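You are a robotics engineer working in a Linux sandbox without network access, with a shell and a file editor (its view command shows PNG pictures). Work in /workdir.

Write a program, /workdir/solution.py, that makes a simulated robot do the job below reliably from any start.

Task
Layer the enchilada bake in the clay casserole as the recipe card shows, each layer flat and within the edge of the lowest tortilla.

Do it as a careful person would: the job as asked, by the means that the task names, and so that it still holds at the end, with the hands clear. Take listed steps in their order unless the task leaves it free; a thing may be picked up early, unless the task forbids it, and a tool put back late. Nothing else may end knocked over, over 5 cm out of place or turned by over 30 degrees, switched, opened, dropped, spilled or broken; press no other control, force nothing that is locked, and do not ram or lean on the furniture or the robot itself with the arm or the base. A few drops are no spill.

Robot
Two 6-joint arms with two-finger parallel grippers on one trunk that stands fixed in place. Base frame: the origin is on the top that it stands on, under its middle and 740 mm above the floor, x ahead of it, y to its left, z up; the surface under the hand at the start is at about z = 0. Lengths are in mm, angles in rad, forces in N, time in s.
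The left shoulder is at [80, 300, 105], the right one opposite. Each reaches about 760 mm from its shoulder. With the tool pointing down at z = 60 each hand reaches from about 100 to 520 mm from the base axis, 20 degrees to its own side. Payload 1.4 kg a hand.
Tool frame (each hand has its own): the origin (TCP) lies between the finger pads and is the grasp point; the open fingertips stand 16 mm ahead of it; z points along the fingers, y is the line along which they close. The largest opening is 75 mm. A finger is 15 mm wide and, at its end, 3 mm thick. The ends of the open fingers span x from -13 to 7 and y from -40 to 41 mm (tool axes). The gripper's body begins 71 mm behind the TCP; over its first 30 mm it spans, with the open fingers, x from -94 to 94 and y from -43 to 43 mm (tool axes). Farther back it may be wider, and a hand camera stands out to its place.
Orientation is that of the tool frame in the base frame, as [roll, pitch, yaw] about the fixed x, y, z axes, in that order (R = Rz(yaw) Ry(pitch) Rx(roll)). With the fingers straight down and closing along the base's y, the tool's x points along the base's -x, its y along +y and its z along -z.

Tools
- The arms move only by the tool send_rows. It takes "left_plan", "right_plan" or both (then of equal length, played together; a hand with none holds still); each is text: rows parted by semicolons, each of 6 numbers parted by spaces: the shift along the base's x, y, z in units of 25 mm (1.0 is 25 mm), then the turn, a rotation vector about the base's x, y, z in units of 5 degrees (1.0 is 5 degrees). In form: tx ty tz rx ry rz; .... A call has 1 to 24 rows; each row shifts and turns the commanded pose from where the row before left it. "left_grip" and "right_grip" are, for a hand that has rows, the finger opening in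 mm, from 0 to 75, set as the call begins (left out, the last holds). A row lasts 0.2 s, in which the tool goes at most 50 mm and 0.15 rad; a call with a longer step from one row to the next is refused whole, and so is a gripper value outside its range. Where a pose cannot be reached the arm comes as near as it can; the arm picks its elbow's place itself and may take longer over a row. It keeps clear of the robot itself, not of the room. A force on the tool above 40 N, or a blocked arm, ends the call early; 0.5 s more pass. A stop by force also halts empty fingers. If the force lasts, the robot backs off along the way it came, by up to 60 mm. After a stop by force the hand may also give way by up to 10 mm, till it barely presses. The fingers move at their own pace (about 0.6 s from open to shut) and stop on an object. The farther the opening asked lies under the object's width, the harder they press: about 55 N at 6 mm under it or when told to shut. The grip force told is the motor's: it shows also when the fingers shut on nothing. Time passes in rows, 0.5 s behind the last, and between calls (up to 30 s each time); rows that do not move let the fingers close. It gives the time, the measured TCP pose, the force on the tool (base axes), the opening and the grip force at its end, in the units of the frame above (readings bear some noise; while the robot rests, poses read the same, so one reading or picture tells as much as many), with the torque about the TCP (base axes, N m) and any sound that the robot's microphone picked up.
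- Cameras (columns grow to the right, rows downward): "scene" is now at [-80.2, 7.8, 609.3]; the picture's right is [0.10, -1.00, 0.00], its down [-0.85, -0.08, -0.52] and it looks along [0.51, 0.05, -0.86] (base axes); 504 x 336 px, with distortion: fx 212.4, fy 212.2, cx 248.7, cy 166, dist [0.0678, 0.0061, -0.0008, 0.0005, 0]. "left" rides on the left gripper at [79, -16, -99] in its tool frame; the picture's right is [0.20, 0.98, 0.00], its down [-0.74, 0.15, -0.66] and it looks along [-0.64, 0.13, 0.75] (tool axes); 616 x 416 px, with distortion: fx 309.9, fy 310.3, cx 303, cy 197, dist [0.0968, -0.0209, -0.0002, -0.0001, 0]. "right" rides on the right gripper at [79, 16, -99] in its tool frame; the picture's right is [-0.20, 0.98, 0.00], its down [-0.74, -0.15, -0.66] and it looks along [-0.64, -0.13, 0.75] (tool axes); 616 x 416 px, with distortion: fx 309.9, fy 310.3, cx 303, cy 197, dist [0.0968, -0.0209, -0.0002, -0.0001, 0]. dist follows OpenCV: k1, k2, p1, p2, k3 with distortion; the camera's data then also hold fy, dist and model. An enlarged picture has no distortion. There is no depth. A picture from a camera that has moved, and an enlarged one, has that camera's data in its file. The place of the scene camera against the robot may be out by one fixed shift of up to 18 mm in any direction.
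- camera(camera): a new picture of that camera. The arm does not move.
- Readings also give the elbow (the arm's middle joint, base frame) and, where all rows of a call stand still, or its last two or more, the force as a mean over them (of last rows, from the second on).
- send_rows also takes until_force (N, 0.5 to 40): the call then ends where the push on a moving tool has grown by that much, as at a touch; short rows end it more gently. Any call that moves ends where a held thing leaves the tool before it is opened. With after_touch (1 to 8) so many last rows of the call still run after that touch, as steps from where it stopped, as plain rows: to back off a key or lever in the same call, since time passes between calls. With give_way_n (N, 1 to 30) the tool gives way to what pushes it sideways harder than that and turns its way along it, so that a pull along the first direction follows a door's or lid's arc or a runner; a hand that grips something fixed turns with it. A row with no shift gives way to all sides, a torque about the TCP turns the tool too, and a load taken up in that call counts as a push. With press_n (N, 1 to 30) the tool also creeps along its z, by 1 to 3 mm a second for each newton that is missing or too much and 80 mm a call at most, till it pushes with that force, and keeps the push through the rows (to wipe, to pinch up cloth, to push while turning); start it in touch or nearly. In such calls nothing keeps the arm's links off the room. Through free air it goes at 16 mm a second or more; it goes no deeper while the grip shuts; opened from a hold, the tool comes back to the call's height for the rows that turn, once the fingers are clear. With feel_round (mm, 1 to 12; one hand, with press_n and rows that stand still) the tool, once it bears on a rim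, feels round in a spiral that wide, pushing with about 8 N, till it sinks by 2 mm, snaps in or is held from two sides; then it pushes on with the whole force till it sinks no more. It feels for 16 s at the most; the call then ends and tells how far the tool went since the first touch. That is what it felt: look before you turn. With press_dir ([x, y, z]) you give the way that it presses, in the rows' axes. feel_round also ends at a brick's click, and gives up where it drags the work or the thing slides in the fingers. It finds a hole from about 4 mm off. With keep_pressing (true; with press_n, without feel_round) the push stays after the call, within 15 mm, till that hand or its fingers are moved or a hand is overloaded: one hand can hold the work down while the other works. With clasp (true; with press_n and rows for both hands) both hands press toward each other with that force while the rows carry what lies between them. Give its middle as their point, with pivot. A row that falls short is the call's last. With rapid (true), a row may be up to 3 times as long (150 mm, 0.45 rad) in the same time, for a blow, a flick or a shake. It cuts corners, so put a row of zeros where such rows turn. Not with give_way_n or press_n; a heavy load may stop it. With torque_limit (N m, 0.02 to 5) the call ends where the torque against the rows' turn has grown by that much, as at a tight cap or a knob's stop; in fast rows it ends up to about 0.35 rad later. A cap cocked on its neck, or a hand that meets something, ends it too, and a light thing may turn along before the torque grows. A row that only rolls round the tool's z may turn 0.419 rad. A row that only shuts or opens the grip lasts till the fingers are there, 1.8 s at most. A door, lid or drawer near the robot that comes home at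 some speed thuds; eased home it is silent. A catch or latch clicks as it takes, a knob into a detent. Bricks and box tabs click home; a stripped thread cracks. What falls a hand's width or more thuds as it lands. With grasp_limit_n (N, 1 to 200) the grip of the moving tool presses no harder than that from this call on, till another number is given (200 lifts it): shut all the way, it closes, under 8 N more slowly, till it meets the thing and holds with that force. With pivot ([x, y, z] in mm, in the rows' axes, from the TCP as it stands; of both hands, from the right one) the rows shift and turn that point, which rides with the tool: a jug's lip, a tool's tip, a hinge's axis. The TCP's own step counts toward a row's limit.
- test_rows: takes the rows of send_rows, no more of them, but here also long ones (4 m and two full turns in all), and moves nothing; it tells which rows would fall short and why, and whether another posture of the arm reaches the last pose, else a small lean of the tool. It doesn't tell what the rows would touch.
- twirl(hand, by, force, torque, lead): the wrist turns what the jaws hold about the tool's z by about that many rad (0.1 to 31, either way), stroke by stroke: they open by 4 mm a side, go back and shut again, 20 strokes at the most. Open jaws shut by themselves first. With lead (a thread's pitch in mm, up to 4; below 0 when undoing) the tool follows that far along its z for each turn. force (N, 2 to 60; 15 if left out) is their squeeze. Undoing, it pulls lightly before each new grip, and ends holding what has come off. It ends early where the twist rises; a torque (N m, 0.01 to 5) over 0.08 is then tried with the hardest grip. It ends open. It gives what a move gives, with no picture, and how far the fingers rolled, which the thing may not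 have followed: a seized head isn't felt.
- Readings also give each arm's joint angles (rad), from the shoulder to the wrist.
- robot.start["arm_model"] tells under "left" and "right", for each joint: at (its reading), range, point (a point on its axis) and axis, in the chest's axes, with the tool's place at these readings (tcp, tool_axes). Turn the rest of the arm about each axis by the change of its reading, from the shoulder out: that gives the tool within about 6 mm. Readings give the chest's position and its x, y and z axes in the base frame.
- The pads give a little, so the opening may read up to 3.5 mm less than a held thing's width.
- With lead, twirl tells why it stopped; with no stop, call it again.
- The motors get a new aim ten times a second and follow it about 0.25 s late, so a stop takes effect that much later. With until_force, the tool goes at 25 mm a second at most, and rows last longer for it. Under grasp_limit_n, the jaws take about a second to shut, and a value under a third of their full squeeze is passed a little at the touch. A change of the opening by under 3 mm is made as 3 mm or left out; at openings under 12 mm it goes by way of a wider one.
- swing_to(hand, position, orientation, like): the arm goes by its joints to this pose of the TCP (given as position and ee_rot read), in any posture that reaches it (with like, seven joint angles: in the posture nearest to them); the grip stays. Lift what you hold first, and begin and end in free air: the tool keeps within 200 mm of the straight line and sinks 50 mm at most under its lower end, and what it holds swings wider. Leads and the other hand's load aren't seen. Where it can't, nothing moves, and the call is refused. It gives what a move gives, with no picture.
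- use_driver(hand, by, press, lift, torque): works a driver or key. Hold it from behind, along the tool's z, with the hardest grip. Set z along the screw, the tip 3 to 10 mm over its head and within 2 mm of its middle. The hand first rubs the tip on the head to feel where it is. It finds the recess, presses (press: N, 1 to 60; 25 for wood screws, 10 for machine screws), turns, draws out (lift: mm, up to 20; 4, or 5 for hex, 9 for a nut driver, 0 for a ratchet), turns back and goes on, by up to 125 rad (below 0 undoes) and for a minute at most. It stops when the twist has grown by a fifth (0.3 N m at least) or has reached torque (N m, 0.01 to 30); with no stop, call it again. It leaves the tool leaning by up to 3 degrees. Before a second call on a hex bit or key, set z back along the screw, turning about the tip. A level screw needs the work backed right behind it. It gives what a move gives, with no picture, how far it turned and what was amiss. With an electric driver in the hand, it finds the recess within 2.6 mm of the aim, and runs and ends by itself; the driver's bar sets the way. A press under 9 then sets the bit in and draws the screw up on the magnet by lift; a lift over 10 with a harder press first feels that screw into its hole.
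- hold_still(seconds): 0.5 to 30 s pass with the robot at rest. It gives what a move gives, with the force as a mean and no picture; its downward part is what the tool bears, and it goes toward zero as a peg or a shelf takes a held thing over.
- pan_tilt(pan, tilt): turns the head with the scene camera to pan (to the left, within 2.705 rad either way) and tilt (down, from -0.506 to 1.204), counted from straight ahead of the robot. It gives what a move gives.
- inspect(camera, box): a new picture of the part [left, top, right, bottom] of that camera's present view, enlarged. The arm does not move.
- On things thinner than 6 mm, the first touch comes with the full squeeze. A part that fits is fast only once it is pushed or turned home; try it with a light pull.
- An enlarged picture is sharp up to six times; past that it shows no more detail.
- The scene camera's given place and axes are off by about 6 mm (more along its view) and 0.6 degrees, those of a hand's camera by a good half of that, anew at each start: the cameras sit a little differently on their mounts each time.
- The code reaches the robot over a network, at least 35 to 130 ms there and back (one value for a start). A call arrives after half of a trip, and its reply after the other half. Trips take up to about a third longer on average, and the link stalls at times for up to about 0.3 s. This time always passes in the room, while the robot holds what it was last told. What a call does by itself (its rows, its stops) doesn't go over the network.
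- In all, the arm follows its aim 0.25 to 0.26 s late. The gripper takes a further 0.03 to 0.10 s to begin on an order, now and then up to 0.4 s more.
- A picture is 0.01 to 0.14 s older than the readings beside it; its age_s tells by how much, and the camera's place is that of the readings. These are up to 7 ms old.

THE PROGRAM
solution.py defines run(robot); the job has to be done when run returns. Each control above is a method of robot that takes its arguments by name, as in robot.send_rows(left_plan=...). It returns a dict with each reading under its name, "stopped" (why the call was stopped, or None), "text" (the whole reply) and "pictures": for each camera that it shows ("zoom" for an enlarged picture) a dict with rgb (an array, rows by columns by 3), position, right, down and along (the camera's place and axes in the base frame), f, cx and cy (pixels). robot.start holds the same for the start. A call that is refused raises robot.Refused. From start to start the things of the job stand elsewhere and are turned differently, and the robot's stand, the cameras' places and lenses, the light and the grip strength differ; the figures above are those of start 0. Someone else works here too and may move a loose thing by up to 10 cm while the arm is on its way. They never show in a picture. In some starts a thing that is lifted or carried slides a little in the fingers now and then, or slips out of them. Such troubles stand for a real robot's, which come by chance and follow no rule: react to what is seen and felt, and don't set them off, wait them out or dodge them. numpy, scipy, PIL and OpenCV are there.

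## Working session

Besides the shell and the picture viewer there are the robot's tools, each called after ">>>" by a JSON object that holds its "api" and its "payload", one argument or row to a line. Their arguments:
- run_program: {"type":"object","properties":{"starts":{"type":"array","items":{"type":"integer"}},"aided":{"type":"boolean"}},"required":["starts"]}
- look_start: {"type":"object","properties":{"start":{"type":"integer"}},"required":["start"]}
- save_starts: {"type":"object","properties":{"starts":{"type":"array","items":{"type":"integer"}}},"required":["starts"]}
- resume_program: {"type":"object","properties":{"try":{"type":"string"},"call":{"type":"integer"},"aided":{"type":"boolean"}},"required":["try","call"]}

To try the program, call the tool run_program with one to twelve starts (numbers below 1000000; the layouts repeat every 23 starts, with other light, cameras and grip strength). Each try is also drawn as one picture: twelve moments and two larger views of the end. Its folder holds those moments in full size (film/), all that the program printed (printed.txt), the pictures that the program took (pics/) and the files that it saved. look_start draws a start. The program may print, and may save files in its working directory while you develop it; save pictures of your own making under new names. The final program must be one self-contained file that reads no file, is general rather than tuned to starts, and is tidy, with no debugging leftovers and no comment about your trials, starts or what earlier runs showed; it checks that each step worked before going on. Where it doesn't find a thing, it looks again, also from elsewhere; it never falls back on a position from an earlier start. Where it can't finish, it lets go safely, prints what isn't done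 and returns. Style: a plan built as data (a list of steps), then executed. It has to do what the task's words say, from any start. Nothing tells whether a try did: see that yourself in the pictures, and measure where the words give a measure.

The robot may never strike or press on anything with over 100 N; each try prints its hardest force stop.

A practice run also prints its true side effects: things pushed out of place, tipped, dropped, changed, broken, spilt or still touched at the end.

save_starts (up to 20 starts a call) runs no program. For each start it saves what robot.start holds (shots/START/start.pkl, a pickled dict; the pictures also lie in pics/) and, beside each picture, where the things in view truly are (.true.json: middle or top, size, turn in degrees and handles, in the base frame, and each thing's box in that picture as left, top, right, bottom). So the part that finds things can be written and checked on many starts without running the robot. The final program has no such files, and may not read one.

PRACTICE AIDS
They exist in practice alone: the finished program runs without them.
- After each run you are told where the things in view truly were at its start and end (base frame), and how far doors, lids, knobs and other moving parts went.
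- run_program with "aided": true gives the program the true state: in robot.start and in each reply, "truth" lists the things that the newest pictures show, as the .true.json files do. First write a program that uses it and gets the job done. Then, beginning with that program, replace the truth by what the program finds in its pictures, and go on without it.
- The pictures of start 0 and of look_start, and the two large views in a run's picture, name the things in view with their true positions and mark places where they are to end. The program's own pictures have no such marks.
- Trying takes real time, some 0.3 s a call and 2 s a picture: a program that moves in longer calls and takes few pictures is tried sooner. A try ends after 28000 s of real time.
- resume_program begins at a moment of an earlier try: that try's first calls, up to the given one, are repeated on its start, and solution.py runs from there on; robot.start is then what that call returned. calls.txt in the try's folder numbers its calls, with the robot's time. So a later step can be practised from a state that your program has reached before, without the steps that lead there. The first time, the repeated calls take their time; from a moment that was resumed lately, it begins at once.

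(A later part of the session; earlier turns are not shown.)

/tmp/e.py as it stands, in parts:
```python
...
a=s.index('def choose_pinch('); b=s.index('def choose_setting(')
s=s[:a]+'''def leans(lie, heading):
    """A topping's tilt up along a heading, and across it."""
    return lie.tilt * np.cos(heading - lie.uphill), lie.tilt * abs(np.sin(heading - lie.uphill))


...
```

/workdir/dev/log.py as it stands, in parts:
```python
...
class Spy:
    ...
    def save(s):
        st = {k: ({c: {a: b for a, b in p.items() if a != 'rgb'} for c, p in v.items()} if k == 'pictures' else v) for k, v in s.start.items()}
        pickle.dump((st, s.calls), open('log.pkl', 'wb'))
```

>>> {"api": "run_program", "payload": {
  "starts": [48,49,50,53,54,55,67,57,64,60,46,68]
}}

```text
start 48: the program ran to its end; ended at 813 s after 477 calls; force stops 0; side effects: none; picture: runs/024_start48/film.png
truly, at the start (base frame, mm): sauced tortilla middle [237.0, 381.0, 19.0], its own corners [[286.0, 332.0, 18.0], [286.0, 429.0, 19.0], [188.0, 430.0, 19.0], [189.0, 332.0, 19.0]], 100% lying open; sauced tortilla middle [237.0, 547.0, 19.0], its own corners [[304.0, 530.0, 19.0], [254.0, 613.0, 19.0], [170.0, 564.0, 19.0], [221.0, 479.0, 19.0]], 100% lying open; sauced tortilla middle [385.0, 464.0, 19.0], its own corners [[452.0, 484.0, 19.0], [366.0, 529.0, 19.0], [320.0, 444.0, 19.0], [406.0, 397.0, 19.0]], 100% lying open; cheese slice middle [248.0, -117.0, 19.0], its own corners [[291.0, -153.0, 19.0], [284.0, -75.0, 19.0], [205.0, -81.0, 19.0], [212.0, -160.0, 19.0]], 100% lying open; cheese slice middle [270.0, -380.0, 19.0], its own corners [[327.0, -372.0, 19.0], [263.0, -326.0, 19.0], [216.0, -388.0, 19.0], [278.0, -436.0, 19.0]], 100% lying open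; mushroom slice middle [424.0, -320.0, 13.0], turned -73.0 degrees; mushroom slice middle [463.0, 76.0, 5.0], turned -72.0 degrees; mushroom slice middle [682.0, -308.0, 5.0], turned -97.0 degrees; onion slice middle [569.0, -408.0, 5.0], turned -52.0 degrees; onion slice middle [477.0, -427.0, 5.0], turned -39.0 degrees; onion slice middle [477.0, -123.0, 13.0], turned -175.0 degrees; jalapeno ring middle [620.0, -206.0, 5.0], turned 156.0 degrees; jalapeno ring middle [489.0, -54.0, 5.0], turned 111.0 degrees; jalapeno ring middle [697.0, -238.0, 5.0], turned -71.0 degrees; clay casserole middle [305.0, 124.0, 22.0], turned 8.0 degrees; filling board middle [471.0, -219.0, 4.0], turned -90.0 degrees
truly, at the end (base frame, mm): sauced tortilla middle [301.0, 117.0, 8.0], its own corners [[298.0, 186.0, 8.0], [232.0, 115.0, 8.0], [303.0, 48.0, 8.0], [370.0, 119.0, 8.0]], 100% lying open; sauced tortilla middle [300.0, 114.0, 33.0], its own corners [[344.0, 64.0, 25.0], [351.0, 158.0, 30.0], [254.0, 166.0, 33.0], [247.0, 68.0, 34.0]], 100% lying open; sauced tortilla middle [302.0, 115.0, 19.0], its own corners [[368.0, 93.0, 19.0], [323.0, 178.0, 12.0], [238.0, 137.0, 15.0], [279.0, 50.0, 17.0]], 100% lying open; cheese slice middle [308.0, 117.0, 38.0], its own corners [[359.0, 138.0, 37.0], [286.0, 168.0, 38.0], [256.0, 95.0, 37.0], [329.0, 65.0, 36.0]], 100% lying open; jalapeno ring middle [286.0, 147.0, 45.0], turned -149.0 degrees; jalapeno ring middle [285.0, 90.0, 45.0], turned 171.0 degrees; jalapeno ring middle [337.0, 117.0, 45.0], turned 12.0 degrees; clay casserole middle [305.0, 124.0, 22.0], turned 8.0 degrees; square slatted rack middle [313.0, 464.0, 9.0], turned -90.0 degrees; long slatted rack middle [260.0, -249.0, 9.0], turned -85.0 degrees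; filling board middle [471.0, -219.0, 4.0], turned -90.0 degrees
layer 6, onion slice 1 of 3: stopped in row 4 (right hand): the held thing left the tool; the commanded pose is now the measured one
The bake is layered.

start 49: the program ran to its end; ended at 864 s after 503 calls; force stops 0; side effects: none; picture: runs/024_start49/film.png
truly, at the start (base frame, mm): sauced tortilla middle [245.0, 19.0, 19.0], its own corners [[301.0, -21.0, 18.0], [284.0, 75.0, 19.0], [188.0, 59.0, 19.0], [205.0, -38.0, 19.0]], 100% lying open; sauced tortilla middle [217.0, 182.0, 19.0], its own corners [[285.0, 177.0, 19.0], [222.0, 250.0, 19.0], [148.0, 187.0, 19.0], [212.0, 113.0, 19.0]], 100% lying open; sauced tortilla middle [377.0, 125.0, 19.0], its own corners [[439.0, 157.0, 19.0], [346.0, 186.0, 19.0], [316.0, 95.0, 19.0], [408.0, 63.0, 19.0]], 100% lying open; cheese slice middle [155.0, -436.0, 19.0], its own corners [[185.0, -483.0, 19.0], [202.0, -406.0, 19.0], [125.0, -389.0, 19.0], [108.0, -467.0, 19.0]], 100% lying open; cheese slice middle [127.0, -565.0, 19.0], its own corners [[174.0, -596.0, 19.0], [157.0, -519.0, 19.0], [80.0, -534.0, 19.0], [96.0, -613.0, 19.0]], 100% lying open; cheese slice middle [99.0, -694.0, 19.0], its own corners [[155.0, -703.0, 19.0], [108.0, -640.0, 19.0], [45.0, -685.0, 19.0], [90.0, -750.0, 19.0]], 100% lying open; mushroom slice middle [422.0, -748.0, 5.0], turned -170.0 degrees; mushroom slice middle [611.0, -557.0, 5.0], turned -108.0 degrees; mushroom slice middle [487.0, -560.0, 13.0], turned -158.0 degrees; onion slice middle [467.0, -618.0, 13.0], turned -9.0 degrees; onion slice middle [304.0, -752.0, 5.0], turned -101.0 degrees; onion slice middle [362.0, -583.0, 13.0], turned -33.0 degrees; jalapeno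 ring middle [423.0, -372.0, 5.0], turned 113.0 degrees; jalapeno ring middle [496.0, -675.0, 13.0], turned -140.0 degrees; clay casserole middle [252.0, -216.0, 22.0], turned -92.0 degrees; long slatted rack middle [127.0, -565.0, 9.0], turned -102.0 degrees
truly, at the end (base frame, mm): sauced tortilla middle [255.0, -214.0, 8.0], its own corners [[317.0, -244.0, 8.0], [285.0, -152.0, 8.0], [193.0, -184.0, 8.0], [225.0, -276.0, 9.0]], 100% lying open; sauced tortilla middle [252.0, -213.0, 19.0], its own corners [[236.0, -279.0, 13.0], [318.0, -230.0, 20.0], [269.0, -146.0, 20.0], [186.0, -197.0, 11.0]], 100% lying open; sauced tortilla middle [258.0, -213.0, 32.0], its own corners [[306.0, -263.0, 31.0], [306.0, -167.0, 28.0], [212.0, -165.0, 25.0], [207.0, -260.0, 26.0]], 100% lying open; cheese slice middle [254.0, -210.0, 37.0], its own corners [[296.0, -174.0, 34.0], [218.0, -167.0, 34.0], [211.0, -246.0, 37.0], [290.0, -252.0, 38.0]], 100% lying open; jalapeno ring middle [282.0, -231.0, 45.0], turned 101.0 degrees; jalapeno ring middle [228.0, -223.0, 45.0], turned -53.0 degrees; jalapeno ring middle [261.0, -180.0, 45.0], turned -34.0 degrees; clay casserole middle [252.0, -216.0, 22.0], turned -92.0 degrees; long slatted rack middle [128.0, -569.0, 9.0], turned -102.0 degrees; filling board middle [421.0, -569.0, 4.0], turned -90.0 degrees; square slatted rack middle [305.0, 116.0, 9.0], turned -81.0 degrees
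layer 3, mushroom slice 2 of 3: the fingers missed the mushroom slice
layer 3, mushroom slice 3 of 3: the mushroom slice has been moved
The bake is layered.

start 50: the program ran to its end; ended at 805 s after 465 calls; force stops 0; side effects: none; picture: runs/024_start50/film.png
truly, at the start (base frame, mm): sauced tortilla middle [292.0, 360.0, 19.0], its own corners [[347.0, 319.0, 18.0], [333.0, 415.0, 19.0], [236.0, 402.0, 19.0], [250.0, 305.0, 19.0]], 100% lying open; sauced tortilla middle [269.0, 525.0, 19.0], its own corners [[337.0, 517.0, 19.0], [276.0, 592.0, 19.0], [200.0, 532.0, 19.0], [261.0, 455.0, 19.0]], 100% lying open; sauced tortilla middle [427.0, 463.0, 19.0], its own corners [[490.0, 493.0, 19.0], [398.0, 525.0, 19.0], [365.0, 434.0, 19.0], [456.0, 400.0, 19.0]], 100% lying open; cheese slice middle [237.0, -86.0, 19.0], its own corners [[275.0, -127.0, 19.0], [278.0, -48.0, 19.0], [199.0, -44.0, 19.0], [196.0, -124.0, 19.0]], 100% lying open; cheese slice middle [231.0, -218.0, 19.0], its own corners [[283.0, -240.0, 19.0], [253.0, -167.0, 19.0], [180.0, -195.0, 19.0], [209.0, -270.0, 19.0]], 100% lying open; cheese slice middle [226.0, -350.0, 19.0], its own corners [[283.0, -349.0, 19.0], [225.0, -294.0, 19.0], [171.0, -350.0, 19.0], [226.0, -406.0, 19.0]], 100% lying open; mushroom slice middle [402.0, -103.0, 13.0], turned -39.0 degrees; mushroom slice middle [420.0, 67.0, 5.0], turned -170.0 degrees; mushroom slice middle [429.0, -192.0, 13.0], turned 125.0 degrees; onion slice middle [544.0, -323.0, 13.0], turned -137.0 degrees; onion slice middle [399.0, -2.0, 5.0], turned -20.0 degrees; onion slice middle [612.0, -166.0, 5.0], turned -122.0 degrees; jalapeno ring middle [416.0, -402.0, 5.0], turned -12.0 degrees;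 jalapeno ring middle [546.0, -383.0, 5.0], turned -127.0 degrees; clay casserole middle [276.0, 140.0, 22.0], turned -91.0 degrees; filling board middle [471.0, -219.0, 4.0], turned -90.0 degrees
truly, at the end (base frame, mm): sauced tortilla middle [274.0, 134.0, 8.0], its own corners [[269.0, 65.0, 8.0], [343.0, 129.0, 8.0], [279.0, 203.0, 8.0], [206.0, 139.0, 11.0]], 100% lying open; sauced tortilla middle [273.0, 132.0, 19.0], its own corners [[313.0, 79.0, 10.0], [327.0, 172.0, 17.0], [232.0, 187.0, 21.0], [218.0, 90.0, 15.0]], 100% lying open; sauced tortilla middle [277.0, 133.0, 32.0], its own corners [[342.0, 114.0, 24.0], [297.0, 196.0, 25.0], [213.0, 153.0, 32.0], [255.0, 67.0, 31.0]], 100% lying open; cheese slice middle [273.0, 133.0, 23.0], its own corners [[245.0, 85.0, 24.0], [321.0, 105.0, 22.0], [301.0, 182.0, 22.0], [224.0, 161.0, 23.0]], 100% lying open; cheese slice middle [279.0, 135.0, 37.0], its own corners [[248.0, 88.0, 40.0], [325.0, 105.0, 34.0], [310.0, 181.0, 35.0], [232.0, 167.0, 39.0]], 100% lying open; jalapeno ring middle [313.0, 139.0, 45.0], turned -160.0 degrees; jalapeno ring middle [258.0, 162.0, 45.0], turned 64.0 degrees; jalapeno ring middle [262.0, 105.0, 45.0], turned -56.0 degrees; clay casserole middle [276.0, 140.0, 22.0], turned -91.0 degrees; square slatted rack middle [355.0, 453.0, 9.0], turned -82.0 degrees; long slatted rack middle [231.0, -217.0, 9.0], turned -93.0 degrees; filling board middle [471.0, -218.0, 4.0], turned -90.0 degrees
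The bake is layered.

start 53: the program ran to its end; ended at 910 s after 532 calls; force stops 0; side effects: none; picture: runs/024_start53/film.png
truly, at the start (base frame, mm): sauced tortilla middle [287.0, 370.0, 19.0], its own corners [[333.0, 320.0, 18.0], [337.0, 417.0, 19.0], [240.0, 421.0, 19.0], [236.0, 323.0, 19.0]], 100% lying open; sauced tortilla middle [294.0, 536.0, 19.0], its own corners [[360.0, 517.0, 19.0], [313.0, 602.0, 19.0], [227.0, 556.0, 19.0], [274.0, 469.0, 19.0]], 100% lying open; sauced tortilla middle [438.0, 447.0, 19.0], its own corners [[506.0, 465.0, 19.0], [421.0, 513.0, 19.0], [372.0, 430.0, 19.0], [456.0, 379.0, 19.0]], 100% lying open; cheese slice middle [277.0, -101.0, 19.0], its own corners [[308.0, -147.0, 19.0], [322.0, -69.0, 19.0], [245.0, -55.0, 19.0], [230.0, -133.0, 19.0]], 100% lying open; cheese slice middle [230.0, -361.0, 19.0], its own corners [[286.0, -368.0, 19.0], [237.0, -306.0, 19.0], [175.0, -354.0, 19.0], [223.0, -417.0, 19.0]], 100% lying open; mushroom slice middle [409.0, -328.0, 13.0], turned 93.0 degrees; mushroom slice middle [473.0, -11.0, 5.0], turned -142.0 degrees; mushroom slice middle [486.0, -230.0, 13.0], turned -35.0 degrees; onion slice middle [467.0, 117.0, 5.0], turned -111.0 degrees; onion slice middle [554.0, -164.0, 13.0], turned 167.0 degrees; onion slice middle [695.0, -259.0, 5.0], turned 71.0 degrees; jalapeno ring middle [477.0, -389.0, 5.0], turned 115.0 degrees; jalapeno ring middle [635.0, -268.0, 5.0], turned 15.0 degrees; clay casserole middle [279.0, 139.0, 22.0], turned 177.0 degrees; filling board middle [471.0, -219.0, 4.0], turned -90.0 degrees; square slatted rack middle [364.0, 450.0, 9.0], turned -92.0 degrees
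truly, at the end (base frame, mm): sauced tortilla middle [278.0, 136.0, 8.0], its own corners [[281.0, 68.0, 8.0], [347.0, 139.0, 8.0], [275.0, 206.0, 8.0], [210.0, 134.0, 8.0]], 100% lying open; sauced tortilla middle [285.0, 135.0, 19.0], its own corners [[333.0, 89.0, 9.0], [333.0, 183.0, 14.0], [236.0, 183.0, 23.0], [237.0, 85.0, 19.0]], 100% lying open; sauced tortilla middle [281.0, 136.0, 32.0], its own corners [[347.0, 116.0, 29.0], [300.0, 200.0, 30.0], [218.0, 155.0, 23.0], [260.0, 70.0, 29.0]], 100% lying open; cheese slice middle [279.0, 135.0, 37.0], its own corners [[245.0, 90.0, 40.0], [323.0, 102.0, 34.0], [312.0, 179.0, 36.0], [234.0, 169.0, 35.0]], 100% lying open; jalapeno ring middle [266.0, 107.0, 45.0], turned -169.0 degrees; jalapeno ring middle [263.0, 167.0, 45.0], turned 82.0 degrees; jalapeno ring middle [316.0, 140.0, 45.0], turned 42.0 degrees; clay casserole middle [279.0, 139.0, 22.0], turned 177.0 degrees; long slatted rack middle [253.0, -230.0, 9.0], turned -100.0 degrees; square slatted rack middle [366.0, 450.0, 9.0], turned -93.0 degrees; filling board middle [471.0, -219.0, 4.0], turned -90.0 degrees
layer 6, onion slice 2 of 3: the onion slice has been moved
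layer 6, onion slice 2 of 3: stopped in row 4 (right hand): the held thing left the tool; the commanded pose is now the measured one
The bake is layered.

start 54: the program ran to its end; ended at 925 s after 535 calls; force stops 0; side effects: none; picture: runs/024_start54/film.png
truly, at the start (base frame, mm): sauced tortilla middle [271.0, 275.0, 19.0], its own corners [[316.0, 224.0, 18.0], [323.0, 321.0, 19.0], [225.0, 328.0, 19.0], [219.0, 230.0, 19.0]], 100% lying open; sauced tortilla middle [282.0, 441.0, 19.0], its own corners [[348.0, 420.0, 19.0], [303.0, 506.0, 19.0], [216.0, 462.0, 19.0], [261.0, 375.0, 19.0]], 100% lying open; sauced tortilla middle [424.0, 348.0, 19.0], its own corners [[492.0, 364.0, 19.0], [409.0, 414.0, 19.0], [358.0, 333.0, 19.0], [440.0, 280.0, 19.0]], 100% lying open; cheese slice middle [278.0, -163.0, 19.0], its own corners [[314.0, -205.0, 19.0], [320.0, -127.0, 19.0], [241.0, -121.0, 19.0], [235.0, -200.0, 19.0]], 100% lying open; cheese slice middle [268.0, -295.0, 19.0], its own corners [[319.0, -318.0, 19.0], [292.0, -245.0, 19.0], [217.0, -271.0, 19.0], [244.0, -346.0, 19.0]], 100% lying open; cheese slice middle [259.0, -426.0, 19.0], its own corners [[316.0, -427.0, 19.0], [260.0, -371.0, 19.0], [204.0, -425.0, 19.0], [258.0, -483.0, 19.0]], 100% lying open; mushroom slice middle [416.0, -196.0, 12.0], turned 31.0 degrees; mushroom slice middle [421.0, -133.0, 5.0], turned 75.0 degrees; mushroom slice middle [579.0, -499.0, 5.0], turned 47.0 degrees; onion slice middle [635.0, -268.0, 5.0], turned -114.0 degrees; onion slice middle [417.0, -419.0, 13.0], turned 112.0 degrees; onion slice middle [564.0, -304.0, 11.0], turned -142.0 degrees; jalapeno ring middle [494.0, -301.0, 13.0], turned -13.0 degrees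; jalapeno ring middle [453.0, -500.0, 5.0], turned -6.0 degrees; clay casserole middle [343.0, 31.0, 22.0], turned -91.0 degrees; square slatted rack middle [350.0, 353.0, 9.0], turned -94.0 degrees
truly, at the end (base frame, mm): sauced tortilla middle [339.0, 22.0, 8.0], its own corners [[331.0, 90.0, 8.0], [271.0, 14.0, 8.0], [347.0, -47.0, 8.0], [408.0, 30.0, 8.0]], 100% lying open; sauced tortilla middle [338.0, 21.0, 33.0], its own corners [[373.0, -34.0, 21.0], [396.0, 56.0, 32.0], [302.0, 80.0, 34.0], [280.0, -16.0, 31.0]], 100% lying open; sauced tortilla middle [338.0, 22.0, 19.0], its own corners [[375.0, -35.0, 10.0], [394.0, 58.0, 13.0], [301.0, 79.0, 21.0], [279.0, -16.0, 18.0]], 100% lying open; cheese slice middle [340.0, 27.0, 38.0], its own corners [[286.0, 12.0, 37.0], [355.0, -26.0, 38.0], [394.0, 42.0, 38.0], [325.0, 81.0, 38.0]], 100% lying open; clay casserole middle [343.0, 31.0, 22.0], turned -91.0 degrees; long slatted rack middle [271.0, -294.0, 9.0], turned -94.0 degrees; square slatted rack middle [351.0, 353.0, 9.0], turned -94.0 degrees; filling board middle [474.0, -317.0, 4.0], turned -89.0 degrees
layer 6, onion slice 1 of 3: the onion slice is not where it was
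layer 6, onion slice 1 of 3: the fingers missed the onion slice
layer 6, onion slice 1 of 3: the onion slice is not where it was
layer 6, onion slice 1 of 3: the onion slice has been moved
The bake is layered.

start 55: the program ran to its end; ended at 795 s after 456 calls; force stops 0; side effects: none; picture: runs/024_start55/film.png
truly, at the start (base frame, mm): sauced tortilla middle [276.0, 382.0, 19.0], its own corners [[326.0, 334.0, 18.0], [324.0, 431.0, 19.0], [226.0, 430.0, 19.0], [228.0, 332.0, 19.0]], 100% lying open; sauced tortilla middle [273.0, 548.0, 19.0], its own corners [[339.0, 533.0, 19.0], [288.0, 614.0, 19.0], [205.0, 563.0, 19.0], [257.0, 480.0, 19.0]], 100% lying open; sauced tortilla middle [422.0, 468.0, 19.0], its own corners [[489.0, 490.0, 19.0], [401.0, 533.0, 19.0], [358.0, 447.0, 19.0], [444.0, 401.0, 19.0]], 100% lying open; cheese slice middle [293.0, -78.0, 19.0], its own corners [[333.0, -117.0, 19.0], [331.0, -38.0, 19.0], [252.0, -39.0, 19.0], [254.0, -119.0, 19.0]], 100% lying open; cheese slice middle [295.0, -210.0, 19.0], its own corners [[348.0, -229.0, 19.0], [314.0, -158.0, 19.0], [242.0, -191.0, 19.0], [276.0, -264.0, 19.0]], 100% lying open; cheese slice middle [298.0, -342.0, 19.0], its own corners [[354.0, -338.0, 19.0], [294.0, -287.0, 19.0], [243.0, -346.0, 19.0], [302.0, -399.0, 19.0]], 100% lying open; mushroom slice middle [694.0, -117.0, 5.0], turned 120.0 degrees; mushroom slice middle [491.0, -308.0, 13.0], turned 123.0 degrees; mushroom slice middle [526.0, -138.0, 13.0], turned 141.0 degrees; onion slice middle [481.0, -400.0, 5.0], turned -124.0 degrees; onion slice middle [468.0, 43.0, 5.0], turned 27.0 degrees; onion slice middle [629.0, -289.0, 5.0], turned 53.0 degrees; jalapeno ring middle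 [422.0, -425.0, 5.0], turned -76.0 degrees; jalapeno ring middle [446.0, -42.0, 5.0], turned 36.0 degrees; jalapeno ring middle [530.0, -208.0, 13.0], turned 36.0 degrees; clay casserole middle [310.0, 129.0, 22.0], turned -92.0 degrees
truly, at the end (base frame, mm): sauced tortilla middle [306.0, 120.0, 8.0], its own corners [[305.0, 51.0, 8.0], [375.0, 119.0, 8.0], [307.0, 189.0, 8.0], [237.0, 120.0, 9.0]], 100% lying open; sauced tortilla middle [304.0, 121.0, 19.0], its own corners [[338.0, 64.0, 10.0], [362.0, 155.0, 16.0], [268.0, 180.0, 23.0], [246.0, 85.0, 11.0]], 100% lying open; sauced tortilla middle [307.0, 119.0, 32.0], its own corners [[372.0, 95.0, 32.0], [328.0, 180.0, 24.0], [245.0, 142.0, 26.0], [283.0, 54.0, 29.0]], 100% lying open; cheese slice middle [308.0, 123.0, 37.0], its own corners [[326.0, 176.0, 32.0], [256.0, 141.0, 35.0], [290.0, 71.0, 38.0], [362.0, 105.0, 38.0]], 100% lying open; jalapeno ring middle [292.0, 95.0, 45.0], turned 74.0 degrees; jalapeno ring middle [292.0, 154.0, 45.0], turned 61.0 degrees; jalapeno ring middle [341.0, 125.0, 45.0], turned 73.0 degrees; clay casserole middle [310.0, 129.0, 22.0], turned -92.0 degrees; square slatted rack middle [349.0, 466.0, 9.0], turned -89.0 degrees; long slatted rack middle [296.0, -210.0, 9.0], turned -89.0 degrees; filling board middle [472.0, -219.0, 4.0], turned -90.0 degrees
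The bake is layered.

start 67: the program ran to its end; ended at 866 s after 503 calls; force stops 0; side effects: none; picture: runs/024_start67/film.png
truly, at the start (base frame, mm): sauced tortilla middle [228.0, 367.0, 19.0], its own corners [[272.0, 314.0, 18.0], [281.0, 411.0, 19.0], [184.0, 421.0, 19.0], [175.0, 323.0, 19.0]], 100% lying open; sauced tortilla middle [244.0, 532.0, 19.0], its own corners [[309.0, 510.0, 19.0], [267.0, 597.0, 19.0], [179.0, 556.0, 19.0], [221.0, 467.0, 19.0]], 100% lying open; sauced tortilla middle [383.0, 436.0, 19.0], its own corners [[452.0, 450.0, 19.0], [370.0, 502.0, 19.0], [317.0, 422.0, 19.0], [397.0, 367.0, 19.0]], 100% lying open; cheese slice middle [252.0, -102.0, 19.0], its own corners [[289.0, -143.0, 19.0], [293.0, -64.0, 19.0], [214.0, -61.0, 19.0], [210.0, -140.0, 19.0]], 100% lying open; cheese slice middle [246.0, -234.0, 19.0], its own corners [[297.0, -256.0, 19.0], [268.0, -183.0, 19.0], [194.0, -211.0, 19.0], [223.0, -286.0, 19.0]], 100% lying open; cheese slice middle [240.0, -366.0, 19.0], its own corners [[297.0, -365.0, 19.0], [239.0, -311.0, 19.0], [185.0, -366.0, 19.0], [240.0, -423.0, 19.0]], 100% lying open; mushroom slice middle [640.0, -195.0, 5.0], turned 178.0 degrees; mushroom slice middle [512.0, -325.0, 13.0], turned 76.0 degrees; mushroom slice middle [399.0, -347.0, 11.0], turned 21.0 degrees; onion slice middle [535.0, -423.0, 5.0], turned 21.0 degrees; onion slice middle [474.0, 43.0, 5.0], turned 121.0 degrees; onion slice middle [439.0, -39.0, 5.0], turned -127.0 degrees; jalapeno ring middle [651.0, -321.0, 5.0], turned -174.0 degrees; jalapeno ring middle [470.0, -205.0, 13.0], turned 152.0 degrees; clay casserole middle [295.0, 123.0, 22.0], turned -99.0 degrees; filling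 board middle [471.0, -219.0, 4.0], turned -90.0 degrees
truly, at the end (base frame, mm): sauced tortilla middle [296.0, 123.0, 8.0], its own corners [[286.0, 191.0, 8.0], [228.0, 113.0, 8.0], [306.0, 54.0, 8.0], [365.0, 133.0, 8.0]], 100% lying open; sauced tortilla middle [293.0, 116.0, 31.0], its own corners [[335.0, 71.0, 13.0], [343.0, 160.0, 30.0], [247.0, 166.0, 33.0], [242.0, 69.0, 32.0]], 100% lying open; sauced tortilla middle [295.0, 123.0, 18.0], its own corners [[361.0, 100.0, 18.0], [316.0, 185.0, 11.0], [232.0, 145.0, 15.0], [272.0, 57.0, 17.0]], 100% lying open; cheese slice middle [292.0, 124.0, 37.0], its own corners [[258.0, 79.0, 39.0], [336.0, 91.0, 34.0], [326.0, 167.0, 32.0], [248.0, 158.0, 35.0]], 100% lying open; jalapeno ring middle [326.0, 125.0, 45.0], turned -119.0 degrees; jalapeno ring middle [277.0, 154.0, 45.0], turned 2.0 degrees; jalapeno ring middle [276.0, 94.0, 45.0], turned -165.0 degrees; clay casserole middle [295.0, 123.0, 22.0], turned -99.0 degrees; square slatted rack middle [311.0, 443.0, 9.0], turned -96.0 degrees; long slatted rack middle [245.0, -234.0, 9.0], turned -93.0 degrees; filling board middle [471.0, -219.0, 4.0], turned -90.0 degrees
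layer 3, mushroom slice 3 of 3: the mushroom slice has been moved
layer 9, jalapeno ring 2 of 3: the fingers missed the jalapeno ring
The bake is layered.

start 57: the program ran to its end; ended at 1280 s after 701 calls; force stops 0; side effects: none; picture: runs/024_start57/film.png
truly, at the start (base frame, mm): sauced tortilla middle [284.0, 378.0, 19.0], its own corners [[342.0, 341.0, 18.0], [321.0, 436.0, 19.0], [226.0, 416.0, 19.0], [247.0, 320.0, 19.0]], 100% lying open; sauced tortilla middle [248.0, 540.0, 19.0], its own corners [[317.0, 539.0, 19.0], [250.0, 609.0, 19.0], [179.0, 542.0, 19.0], [246.0, 471.0, 19.0]], 100% lying open; sauced tortilla middle [411.0, 491.0, 19.0], its own corners [[471.0, 526.0, 19.0], [377.0, 551.0, 19.0], [351.0, 458.0, 19.0], [445.0, 431.0, 19.0]], 100% lying open; cheese slice middle [212.0, -111.0, 19.0], its own corners [[258.0, -142.0, 19.0], [242.0, -65.0, 19.0], [165.0, -80.0, 19.0], [181.0, -158.0, 19.0]], 100% lying open; cheese slice middle [238.0, -241.0, 19.0], its own corners [[293.0, -250.0, 19.0], [247.0, -186.0, 19.0], [183.0, -231.0, 19.0], [229.0, -296.0, 19.0]], 100% lying open; cheese slice middle [265.0, -370.0, 19.0], its own corners [[320.0, -355.0, 19.0], [251.0, -316.0, 19.0], [211.0, -384.0, 19.0], [279.0, -425.0, 19.0]], 100% lying open; mushroom slice middle [419.0, -55.0, 5.0], turned 179.0 degrees; mushroom slice middle [496.0, 27.0, 5.0], turned 101.0 degrees; onion slice middle [439.0, -298.0, 13.0], turned 144.0 degrees; onion slice middle [572.0, -278.0, 9.0], turned -149.0 degrees; onion slice middle [472.0, -400.0, 5.0], turned -111.0 degrees; jalapeno ring middle [486.0, 201.0, 5.0], turned 80.0 degrees; jalapeno ring middle [398.0, -160.0, 13.0], turned -125.0 degrees; jalapeno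 ring middle [546.0, -372.0, 5.0], turned 144.0 degrees; clay casserole middle [316.0, 133.0, 22.0], turned -85.0 degrees; filling board middle [471.0, -219.0, 4.0], turned -90.0 degrees
truly, at the end (base frame, mm): sauced tortilla middle [316.0, 126.0, 8.0], its own corners [[316.0, 57.0, 8.0], [385.0, 125.0, 8.0], [317.0, 195.0, 8.0], [247.0, 127.0, 8.0]], 100% lying open; sauced tortilla middle [316.0, 126.0, 18.0], its own corners [[338.0, 63.0, 10.0], [380.0, 148.0, 17.0], [294.0, 192.0, 21.0], [252.0, 103.0, 11.0]], 100% lying open; sauced tortilla middle [411.0, 491.0, 19.0], its own corners [[472.0, 526.0, 19.0], [378.0, 551.0, 19.0], [352.0, 458.0, 19.0], [446.0, 430.0, 19.0]], 100% lying open; cheese slice middle [238.0, -241.0, 19.0], its own corners [[293.0, -250.0, 19.0], [247.0, -186.0, 19.0], [182.0, -232.0, 19.0], [229.0, -297.0, 19.0]], 100% lying open; cheese slice middle [325.0, 125.0, 23.0], its own corners [[345.0, 178.0, 18.0], [273.0, 145.0, 24.0], [306.0, 74.0, 24.0], [378.0, 105.0, 22.0]], 100% lying open; onion slice middle [302.0, 100.0, 31.0], turned -113.0 degrees; onion slice middle [267.0, 167.0, 20.0], turned -100.0 degrees; onion slice middle [334.0, 134.0, 31.0], turned -93.0 degrees; jalapeno ring middle [486.0, 201.0, 5.0], turned 80.0 degrees; jalapeno ring middle [398.0, -160.0, 13.0], turned -125.0 degrees; jalapeno ring middle [546.0, -372.0, 5.0], turned 144.0 degrees; clay casserole middle [316.0, 133.0, 22.0], turned -85.0 degrees; square slatted rack middle [339.0, 475.0, 9.0], turned -78.0 degrees; long slatted rack middle [238.0, -241.0, 9.0], turned -78.0 degrees; filling board middle [471.0, -219.0, 4.0], turned -90.0 degrees
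layer 3, mushroom slice 3 of 3: the left camera can't get a view
layer 6, onion slice 2 of 3: stopped in row 24 (right hand): the held thing left the tool; the commanded pose is now the measured one
check layer 6: no onion slice is to be seen
check layer 6: no onion slice is to be seen
check layer 6: the onion slice has been moved
check layer 6: the fingers missed the onion slice
check layer 6: the onion slice has been moved
check layer 6: the onion slice is not where it was
check layer 6: the onion slice has been moved
check layer 6: no onion slice is to be seen
Not done: check layer 6; layer 7, tortilla 1 of 1; check layer 7; layer 8, cheese slice 1 of 1; check layer 8; layer 9, jalapeno ring 1 of 3; layer 9, jalapeno ring 2 of 3; layer 9, jalapeno ring 3 of 3; check layer 9

start 64: the program ran to its end; ended at 733 s after 443 calls; force stops 0; side effects: none; picture: runs/024_start64/film.png
truly, at the start (base frame, mm): sauced tortilla middle [284.0, 357.0, 19.0], its own corners [[328.0, 305.0, 18.0], [337.0, 401.0, 19.0], [239.0, 410.0, 19.0], [231.0, 312.0, 19.0]], 100% lying open; sauced tortilla middle [298.0, 523.0, 19.0], its own corners [[363.0, 500.0, 19.0], [320.0, 587.0, 19.0], [232.0, 545.0, 19.0], [276.0, 456.0, 19.0]], 100% lying open; sauced tortilla middle [439.0, 427.0, 19.0], its own corners [[507.0, 442.0, 19.0], [424.0, 494.0, 19.0], [372.0, 413.0, 19.0], [453.0, 359.0, 19.0]], 100% lying open; cheese slice middle [238.0, -77.0, 19.0], its own corners [[279.0, -115.0, 19.0], [276.0, -36.0, 19.0], [197.0, -39.0, 19.0], [200.0, -118.0, 19.0]], 100% lying open; cheese slice middle [243.0, -209.0, 19.0], its own corners [[295.0, -227.0, 19.0], [261.0, -157.0, 19.0], [189.0, -191.0, 19.0], [224.0, -263.0, 19.0]], 100% lying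 open; cheese slice middle [247.0, -341.0, 19.0], its own corners [[304.0, -336.0, 19.0], [243.0, -286.0, 19.0], [192.0, -346.0, 19.0], [252.0, -398.0, 19.0]], 100% lying open; mushroom slice middle [463.0, -333.0, 13.0], turned -16.0 degrees; mushroom slice middle [557.0, -394.0, 5.0], turned -20.0 degrees; mushroom slice middle [644.0, -316.0, 5.0], turned -12.0 degrees; onion slice middle [495.0, 129.0, 5.0], turned -18.0 degrees; onion slice middle [399.0, -334.0, 13.0], turned 145.0 degrees; onion slice middle [634.0, -205.0, 5.0], turned -4.0 degrees; jalapeno ring middle [483.0, -117.0, 13.0], turned 108.0 degrees; jalapeno ring middle [515.0, -167.0, 13.0], turned 85.0 degrees; jalapeno ring middle [466.0, -241.0, 13.0], turned 123.0 degrees; clay casserole middle [297.0, 130.0, 22.0], turned -94.0 degrees
truly, at the end (base frame, mm): sauced tortilla middle [294.0, 130.0, 8.0], its own corners [[299.0, 61.0, 8.0], [362.0, 135.0, 8.0], [288.0, 199.0, 8.0], [226.0, 125.0, 11.0]], 100% lying open; sauced tortilla middle [292.0, 128.0, 19.0], its own corners [[337.0, 79.0, 11.0], [342.0, 173.0, 15.0], [245.0, 179.0, 23.0], [241.0, 82.0, 17.0]], 100% lying open; sauced tortilla middle [294.0, 132.0, 32.0], its own corners [[360.0, 111.0, 30.0], [314.0, 192.0, 18.0], [230.0, 154.0, 32.0], [271.0, 67.0, 30.0]], 100% lying open; cheese slice middle [297.0, 133.0, 37.0], its own corners [[262.0, 88.0, 39.0], [341.0, 98.0, 36.0], [332.0, 175.0, 32.0], [253.0, 168.0, 40.0]], 100% lying open; jalapeno ring middle [325.0, 129.0, 45.0], turned 143.0 degrees; jalapeno ring middle [278.0, 159.0, 45.0], turned 170.0 degrees; jalapeno ring middle [277.0, 102.0, 45.0], turned 168.0 degrees; clay casserole middle [297.0, 130.0, 22.0], turned -94.0 degrees; square slatted rack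 middle [366.0, 433.0, 9.0], turned -95.0 degrees; long slatted rack middle [242.0, -210.0, 9.0], turned -88.0 degrees; filling board middle [471.0, -219.0, 4.0], turned -90.0 degrees
The bake is layered.

start 60: the program ran to its end; ended at 755 s after 450 calls; force stops 0; side effects: none; picture: runs/024_start60/film.png
truly, at the start (base frame, mm): sauced tortilla middle [255.0, 273.0, 19.0], its own corners [[313.0, 236.0, 18.0], [291.0, 331.0, 19.0], [196.0, 310.0, 19.0], [218.0, 214.0, 19.0]], 100% lying open; sauced tortilla middle [218.0, 435.0, 19.0], its own corners [[286.0, 433.0, 19.0], [219.0, 503.0, 19.0], [148.0, 436.0, 19.0], [216.0, 365.0, 19.0]], 100% lying open; sauced tortilla middle [380.0, 387.0, 19.0], its own corners [[441.0, 422.0, 19.0], [346.0, 446.0, 19.0], [321.0, 353.0, 19.0], [415.0, 326.0, 19.0]], 100% lying open; cheese slice middle [265.0, -181.0, 19.0], its own corners [[299.0, -225.0, 19.0], [309.0, -146.0, 19.0], [230.0, -136.0, 19.0], [221.0, -215.0, 19.0]], 100% lying open; cheese slice middle [249.0, -312.0, 19.0], its own corners [[298.0, -338.0, 19.0], [275.0, -263.0, 19.0], [199.0, -285.0, 19.0], [223.0, -362.0, 19.0]], 100% lying open; cheese slice middle [233.0, -443.0, 19.0], its own corners [[290.0, -447.0, 19.0], [237.0, -388.0, 19.0], [178.0, -439.0, 19.0], [230.0, -499.0, 19.0]], 100% lying open; mushroom slice middle [461.0, -73.0, 5.0], turned -21.0 degrees; mushroom slice middle [427.0, -499.0, 5.0], turned 76.0 degrees; mushroom slice middle [543.0, -261.0, 13.0], turned -20.0 degrees; onion slice middle [620.0, -205.0, 5.0], turned -156.0 degrees; onion slice middle [617.0, -372.0, 5.0], turned -24.0 degrees; onion slice middle [520.0, -485.0, 5.0], turned -62.0 degrees; jalapeno ring middle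 [447.0, -159.0, 5.0], turned -131.0 degrees; jalapeno ring middle [389.0, -145.0, 5.0], turned 121.0 degrees; jalapeno ring middle [507.0, -378.0, 13.0], turned -180.0 degrees; clay casserole middle [321.0, 26.0, 22.0], turned -90.0 degrees
truly, at the end (base frame, mm): sauced tortilla middle [318.0, 36.0, 8.0], its own corners [[344.0, 99.0, 8.0], [255.0, 62.0, 10.0], [291.0, -28.0, 8.0], [382.0, 9.0, 8.0]], 100% lying open; sauced tortilla middle [316.0, 36.0, 32.0], its own corners [[251.0, 32.0, 20.0], [317.0, -31.0, 27.0], [384.0, 39.0, 36.0], [312.0, 105.0, 35.0]], 100% lying open; sauced tortilla middle [317.0, 35.0, 19.0], its own corners [[384.0, 16.0, 20.0], [334.0, 100.0, 15.0], [253.0, 53.0, 12.0], [298.0, -32.0, 15.0]], 100% lying open; cheese slice middle [319.0, 37.0, 37.0], its own corners [[284.0, -5.0, 40.0], [362.0, 2.0, 37.0], [355.0, 81.0, 34.0], [276.0, 73.0, 35.0]], 100% lying open; jalapeno ring middle [352.0, 31.0, 45.0], turned -92.0 degrees; jalapeno ring middle [300.0, 12.0, 45.0], turned 139.0 degrees; jalapeno ring middle [308.0, 66.0, 45.0], turned -102.0 degrees; clay casserole middle [321.0, 26.0, 22.0], turned -90.0 degrees; square slatted rack middle [309.0, 369.0, 9.0], turned -77.0 degrees; long slatted rack middle [249.0, -312.0, 9.0], turned -97.0 degrees; filling board middle [471.0, -319.0, 4.0], turned -90.0 degrees
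The bake is layered.

start 46: the program ran to its end; ended at 780 s after 470 calls; force stops 0; side effects: none; picture: runs/024_start46/film.png
truly, at the start (base frame, mm): sauced tortilla middle [258.0, 362.0, 19.0], its own corners [[303.0, 310.0, 18.0], [311.0, 406.0, 19.0], [214.0, 415.0, 19.0], [206.0, 317.0, 19.0]], 100% lying open; sauced tortilla middle [273.0, 527.0, 19.0], its own corners [[338.0, 505.0, 19.0], [295.0, 592.0, 19.0], [207.0, 550.0, 19.0], [250.0, 461.0, 19.0]], 100% lying open; sauced tortilla middle [413.0, 432.0, 19.0], its own corners [[481.0, 447.0, 19.0], [399.0, 499.0, 19.0], [347.0, 418.0, 19.0], [428.0, 364.0, 19.0]], 100% lying open; cheese slice middle [282.0, -118.0, 19.0], its own corners [[313.0, -165.0, 19.0], [328.0, -87.0, 19.0], [251.0, -72.0, 19.0], [235.0, -150.0, 19.0]], 100% lying open; cheese slice middle [256.0, -248.0, 19.0], its own corners [[303.0, -278.0, 19.0], [285.0, -201.0, 19.0], [208.0, -218.0, 19.0], [225.0, -296.0, 19.0]], 100% lying open; cheese slice middle [230.0, -377.0, 19.0], its own corners [[286.0, -385.0, 19.0], [238.0, -323.0, 19.0], [175.0, -369.0, 19.0], [221.0, -433.0, 19.0]], 100% lying open; mushroom slice middle [544.0, -336.0, 13.0], turned 103.0 degrees; mushroom slice middle [414.0, -219.0, 13.0], turned -90.0 degrees; mushroom slice middle [414.0, -299.0, 13.0], turned -83.0 degrees; onion slice middle [511.0, -141.0, 13.0], turned -139.0 degrees; onion slice middle [596.0, -124.0, 5.0], turned 88.0 degrees; onion slice middle [498.0, -63.0, 5.0], turned -70.0 degrees; jalapeno ring middle [436.0, -59.0, 5.0], turned 172.0 degrees; jalapeno ring middle [622.0, -341.0, 5.0], turned 172.0 degrees; jalapeno ring middle [487.0, -208.0, 13.0], turned -179.0 degrees; clay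 casserole middle [352.0, 129.0, 22.0], turned -96.0 degrees
truly, at the end (base frame, mm): sauced tortilla middle [349.0, 125.0, 8.0], its own corners [[335.0, 192.0, 8.0], [282.0, 111.0, 8.0], [363.0, 57.0, 8.0], [417.0, 138.0, 8.0]], 100% lying open; sauced tortilla middle [349.0, 120.0, 19.0], its own corners [[396.0, 73.0, 10.0], [396.0, 168.0, 18.0], [299.0, 168.0, 20.0], [300.0, 70.0, 16.0]], 100% lying open; sauced tortilla middle [351.0, 125.0, 31.0], its own corners [[420.0, 120.0, 29.0], [354.0, 192.0, 30.0], [286.0, 128.0, 25.0], [346.0, 60.0, 18.0]], 100% lying open; cheese slice middle [348.0, 129.0, 37.0], its own corners [[314.0, 84.0, 39.0], [392.0, 96.0, 38.0], [381.0, 173.0, 35.0], [303.0, 163.0, 35.0]], 100% lying open; jalapeno ring middle [381.0, 125.0, 45.0], turned -169.0 degrees; jalapeno ring middle [336.0, 160.0, 45.0], turned -127.0 degrees; jalapeno ring middle [332.0, 101.0, 45.0], turned -138.0 degrees; clay casserole middle [352.0, 129.0, 22.0], turned -96.0 degrees; long slatted rack middle [256.0, -248.0, 9.0], turned -101.0 degrees; square slatted rack middle [340.0, 438.0, 9.0], turned -95.0 degrees; filling board middle [471.0, -218.0, 4.0], turned -90.0 degrees
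layer 3, mushroom slice 2 of 3: the mushroom slice is not where it was
layer 3, mushroom slice 2 of 3: stopped in row 1 (right hand): the held thing left the tool; the commanded pose is now the measured one
The bake is layered.

start 68: the program ran to its end; ended at 926 s after 530 calls; force stops 0; side effects: none; picture: runs/024_start68/film.png
truly, at the start (base frame, mm): sauced tortilla middle [243.0, 331.0, 19.0], its own corners [[295.0, 287.0, 18.0], [288.0, 383.0, 19.0], [191.0, 377.0, 19.0], [198.0, 279.0, 19.0]], 100% lying open; sauced tortilla middle [231.0, 497.0, 19.0], its own corners [[299.0, 485.0, 19.0], [243.0, 564.0, 19.0], [163.0, 509.0, 19.0], [219.0, 428.0, 19.0]], 100% lying open; sauced tortilla middle [385.0, 425.0, 19.0], its own corners [[450.0, 450.0, 19.0], [360.0, 488.0, 19.0], [322.0, 400.0, 19.0], [410.0, 360.0, 19.0]], 100% lying open; cheese slice middle [255.0, -78.0, 19.0], its own corners [[288.0, -124.0, 19.0], [300.0, -46.0, 19.0], [222.0, -33.0, 19.0], [210.0, -111.0, 19.0]], 100% lying open; cheese slice middle [234.0, -209.0, 19.0], its own corners [[282.0, -237.0, 19.0], [262.0, -161.0, 19.0], [186.0, -181.0, 19.0], [206.0, -258.0, 19.0]], 100% lying open; cheese slice middle [213.0, -339.0, 19.0], its own corners [[270.0, -345.0, 19.0], [219.0, -284.0, 19.0], [159.0, -333.0, 19.0], [207.0, -396.0, 19.0]], 100% lying open; mushroom slice middle [529.0, -398.0, 5.0], turned -121.0 degrees; mushroom slice middle [401.0, -321.0, 13.0], turned 30.0 degrees; mushroom slice middle [447.0, 57.0, 5.0], turned -92.0 degrees; onion slice middle [480.0, -176.0, 13.0], turned 49.0 degrees; onion slice middle [637.0, -159.0, 5.0], turned -179.0 degrees; onion slice middle [408.0, -113.0, 13.0], turned -101.0 degrees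; jalapeno ring middle [461.0, -285.0, 13.0], turned -124.0 degrees; jalapeno ring middle [525.0, -279.0, 13.0], turned -113.0 degrees; jalapeno ring middle [636.0, -245.0, 5.0], turned 33.0 degrees; clay casserole middle [295.0, 127.0, 22.0], turned -89.0 degrees
truly, at the end (base frame, mm): sauced tortilla middle [291.0, 120.0, 8.0], its own corners [[284.0, 189.0, 8.0], [223.0, 113.0, 8.0], [299.0, 52.0, 8.0], [360.0, 128.0, 8.0]], 100% lying open; sauced tortilla middle [300.0, 120.0, 31.0], its own corners [[338.0, 72.0, 10.0], [353.0, 160.0, 28.0], [258.0, 174.0, 36.0], [245.0, 77.0, 34.0]], 100% lying open; sauced tortilla middle [293.0, 124.0, 18.0], its own corners [[345.0, 81.0, 10.0], [335.0, 174.0, 10.0], [241.0, 168.0, 17.0], [248.0, 71.0, 20.0]], 100% lying open; cheese slice middle [287.0, 122.0, 23.0], its own corners [[262.0, 72.0, 24.0], [336.0, 97.0, 23.0], [312.0, 172.0, 22.0], [236.0, 147.0, 21.0]], 100% lying open; cheese slice middle [289.0, 127.0, 37.0], its own corners [[256.0, 81.0, 39.0], [334.0, 95.0, 36.0], [321.0, 172.0, 36.0], [243.0, 160.0, 36.0]], 100% lying open; jalapeno ring middle [275.0, 97.0, 45.0], turned -65.0 degrees; jalapeno ring middle [275.0, 158.0, 45.0], turned -38.0 degrees; jalapeno ring middle [324.0, 127.0, 45.0], turned 82.0 degrees; clay casserole middle [295.0, 127.0, 22.0], turned -89.0 degrees; square slatted rack middle [312.0, 420.0, 9.0], turned -86.0 degrees; long slatted rack middle [235.0, -209.0, 9.0], turned -99.0 degrees; filling board middle [472.0, -220.0, 4.0], turned -90.0 degrees
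layer 3, mushroom slice 1 of 3: the mushroom slice has been moved
layer 3, mushroom slice 2 of 3: stopped in row 5 (right hand): the held thing left the tool; the commanded pose is now the measured one
layer 3, mushroom slice 2 of 3: the mushroom slice has been moved
layer 6, onion slice 3 of 3: the onion slice is not where it was
layer 6, onion slice 3 of 3: the fingers missed the onion slice
The bake is layered.
```

View /workdir/runs/024_start54/film.png

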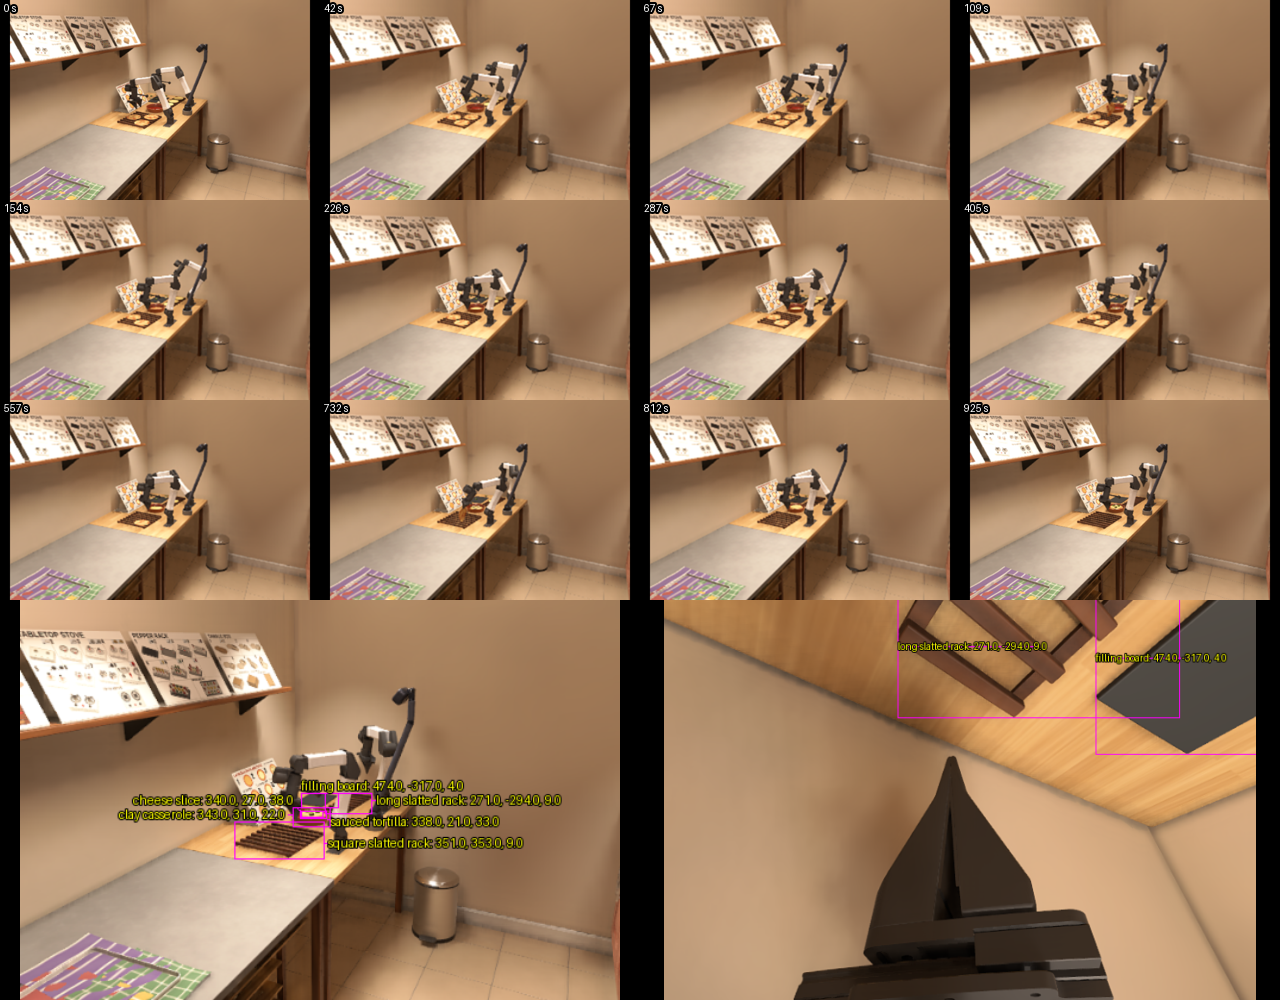

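```bash
cd /workdir; ls runs/024_start54 runs/024_start54/film; ls runs/024_start54/pics | tail -5; ls runs/024_start57/pics | wc -l; head -c 600 runs/024_start57/calls.txt
```

```text
runs/024_start54:
calls.txt
film
film.png
pics
printed.txt
solution.py

runs/024_start54/film:
00_0s.png
01_42s.png
02_67s.png
03_109s.png
04_154s.png
05_226s.png
06_287s.png
07_405s.png
08_557s.png
09_732s.png
10_812s.png
11_925s.png
568_right.png
580_right.json
580_right.png
586_right.json
586_right.png
364
1 1.8 s send_rows
2 2.6 s send_rows
3 2.6 s camera
4 5.6 s send_rows
5 6.4 s send_rows
6 6.5 s camera
7 9.3 s send_rows
8 10.1 s send_rows
9 10.1 s camera
10 15.5 s send_rows
11 17.7 s send_rows
12 18.5 s send_rows
13 18.5 s camera
14 21.5 s send_rows
15 22.3 s send_rows
16 22.4 s camera
17 26.0 s send_rows
18 26.8 s send_rows
19 26.8 s camera
20 28.6 s send_rows
21 29.4 s send_rows
22 29.5 s camera
23 31.1 s send_rows
24 31.8 s send_rows
25 31.9 s camera
26 34.1 s send_rows
27 34.9 s send_rows
28 35.0 s camera
29 42.5 s send_rows
30 43.3 s send_rows
31 43.3 s camera
32 46.1 s send_rows
33 46.
```

```bash
cd /workdir && cat > dev/lastpics.py <<'E'
"""Montage of the last picture of each try of a run, cropped to the dish."""
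import sys,glob,numpy as np,cv2
from PIL import Image,ImageDraw
tiles=[]
for d in sorted(glob.glob(f'/workdir/runs/{sys.argv[1]}_start*')):
    f=sorted(glob.glob(d+'/pics/*.png'),key=lambda p:int(p.split('/')[-1].split('_')[0]))[-1]
    im=Image.open(f).convert('RGB'); a=np.asarray(im).astype(float)
    red=((a[...,0]>2.0*a[...,1])&(a[...,0]>70)).astype(np.float32)
    b=cv2.GaussianBlur(red,(0,0),60); y,x=np.unravel_index(b.argmax(),b.shape)
    ys,xs=np.nonzero(red*(np.hypot(*np.meshgrid(np.arange(616)-x,np.arange(416)-y))<220)); 
    if len(xs): x,y=(np.percentile(xs,2)+np.percentile(xs,98))/2,(np.percentile(ys,2)+np.percentile(ys,98))/2
    t=im.crop((int(x-150),int(y-140),int(x+150),int(y+140))); ImageDraw.Draw(t).text((3,3),d.split('_')[-1],fill=(255,255,255)); tiles.append(t)
W=4; M=Image.new('RGB',(300*W,280*((len(tiles)+W-1)//W)))
for i,t in enumerate(tiles): M.paste(t,(300*(i%W),280*(i//W)))
M.save('/workdir/tmp/z1.png')
E
python3 dev/lastpics.py 024; grep -n -v "send_rows$\|camera$" runs/024_start57/calls.txt | head; ls runs/024_start57/pics/*.png | sed 's/.*\///;s/.png//' | tr '\n' ' ' | cut -c600-2200
```

```text
289_right 296_right 301_right 304_right 313_right 316_right 319_right 327_right 333_right 337_right 345_right 348_right 352_right 360_right 366_right 370_right 373_right 376_right 380_left 383_left 386_left 389_left 395_right 398_right 403_left 408_right 411_right 414_right 418_left 423_right 426_right 429_right 433_left 437_right 442_right 445_right 448_right 452_left 455_left 458_left 463_right 467_right 470_right 474_right 477_right 481_right 484_right 488_left 491_left 496_right 502_left 505_left 508_left 514_right 517_right 520_right 524_right 529_left 533_right 536_right 539_right 542_right 546_right 549_right 553_left 556_left 560_right 564_left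 569_left 572_left 575_left 578_left 581_left 585_left 588_left 591_left 594_left 597_left 610_left 613_left 616_left 619_left 622_left 626_left 629_left 632_left 638_right 642_right 645_right 648_right 651_right 655_right 659_right 662_right 666_right 671_left 674_left 677_left 680_left 683_left 686_left 689_left 694_right 698_left 702_left 705_left 708_left 713_right 717_right 721_left 725_left 728_left 734_right 737_right 742_left 746_left 750_right 753_right 757_left 
```

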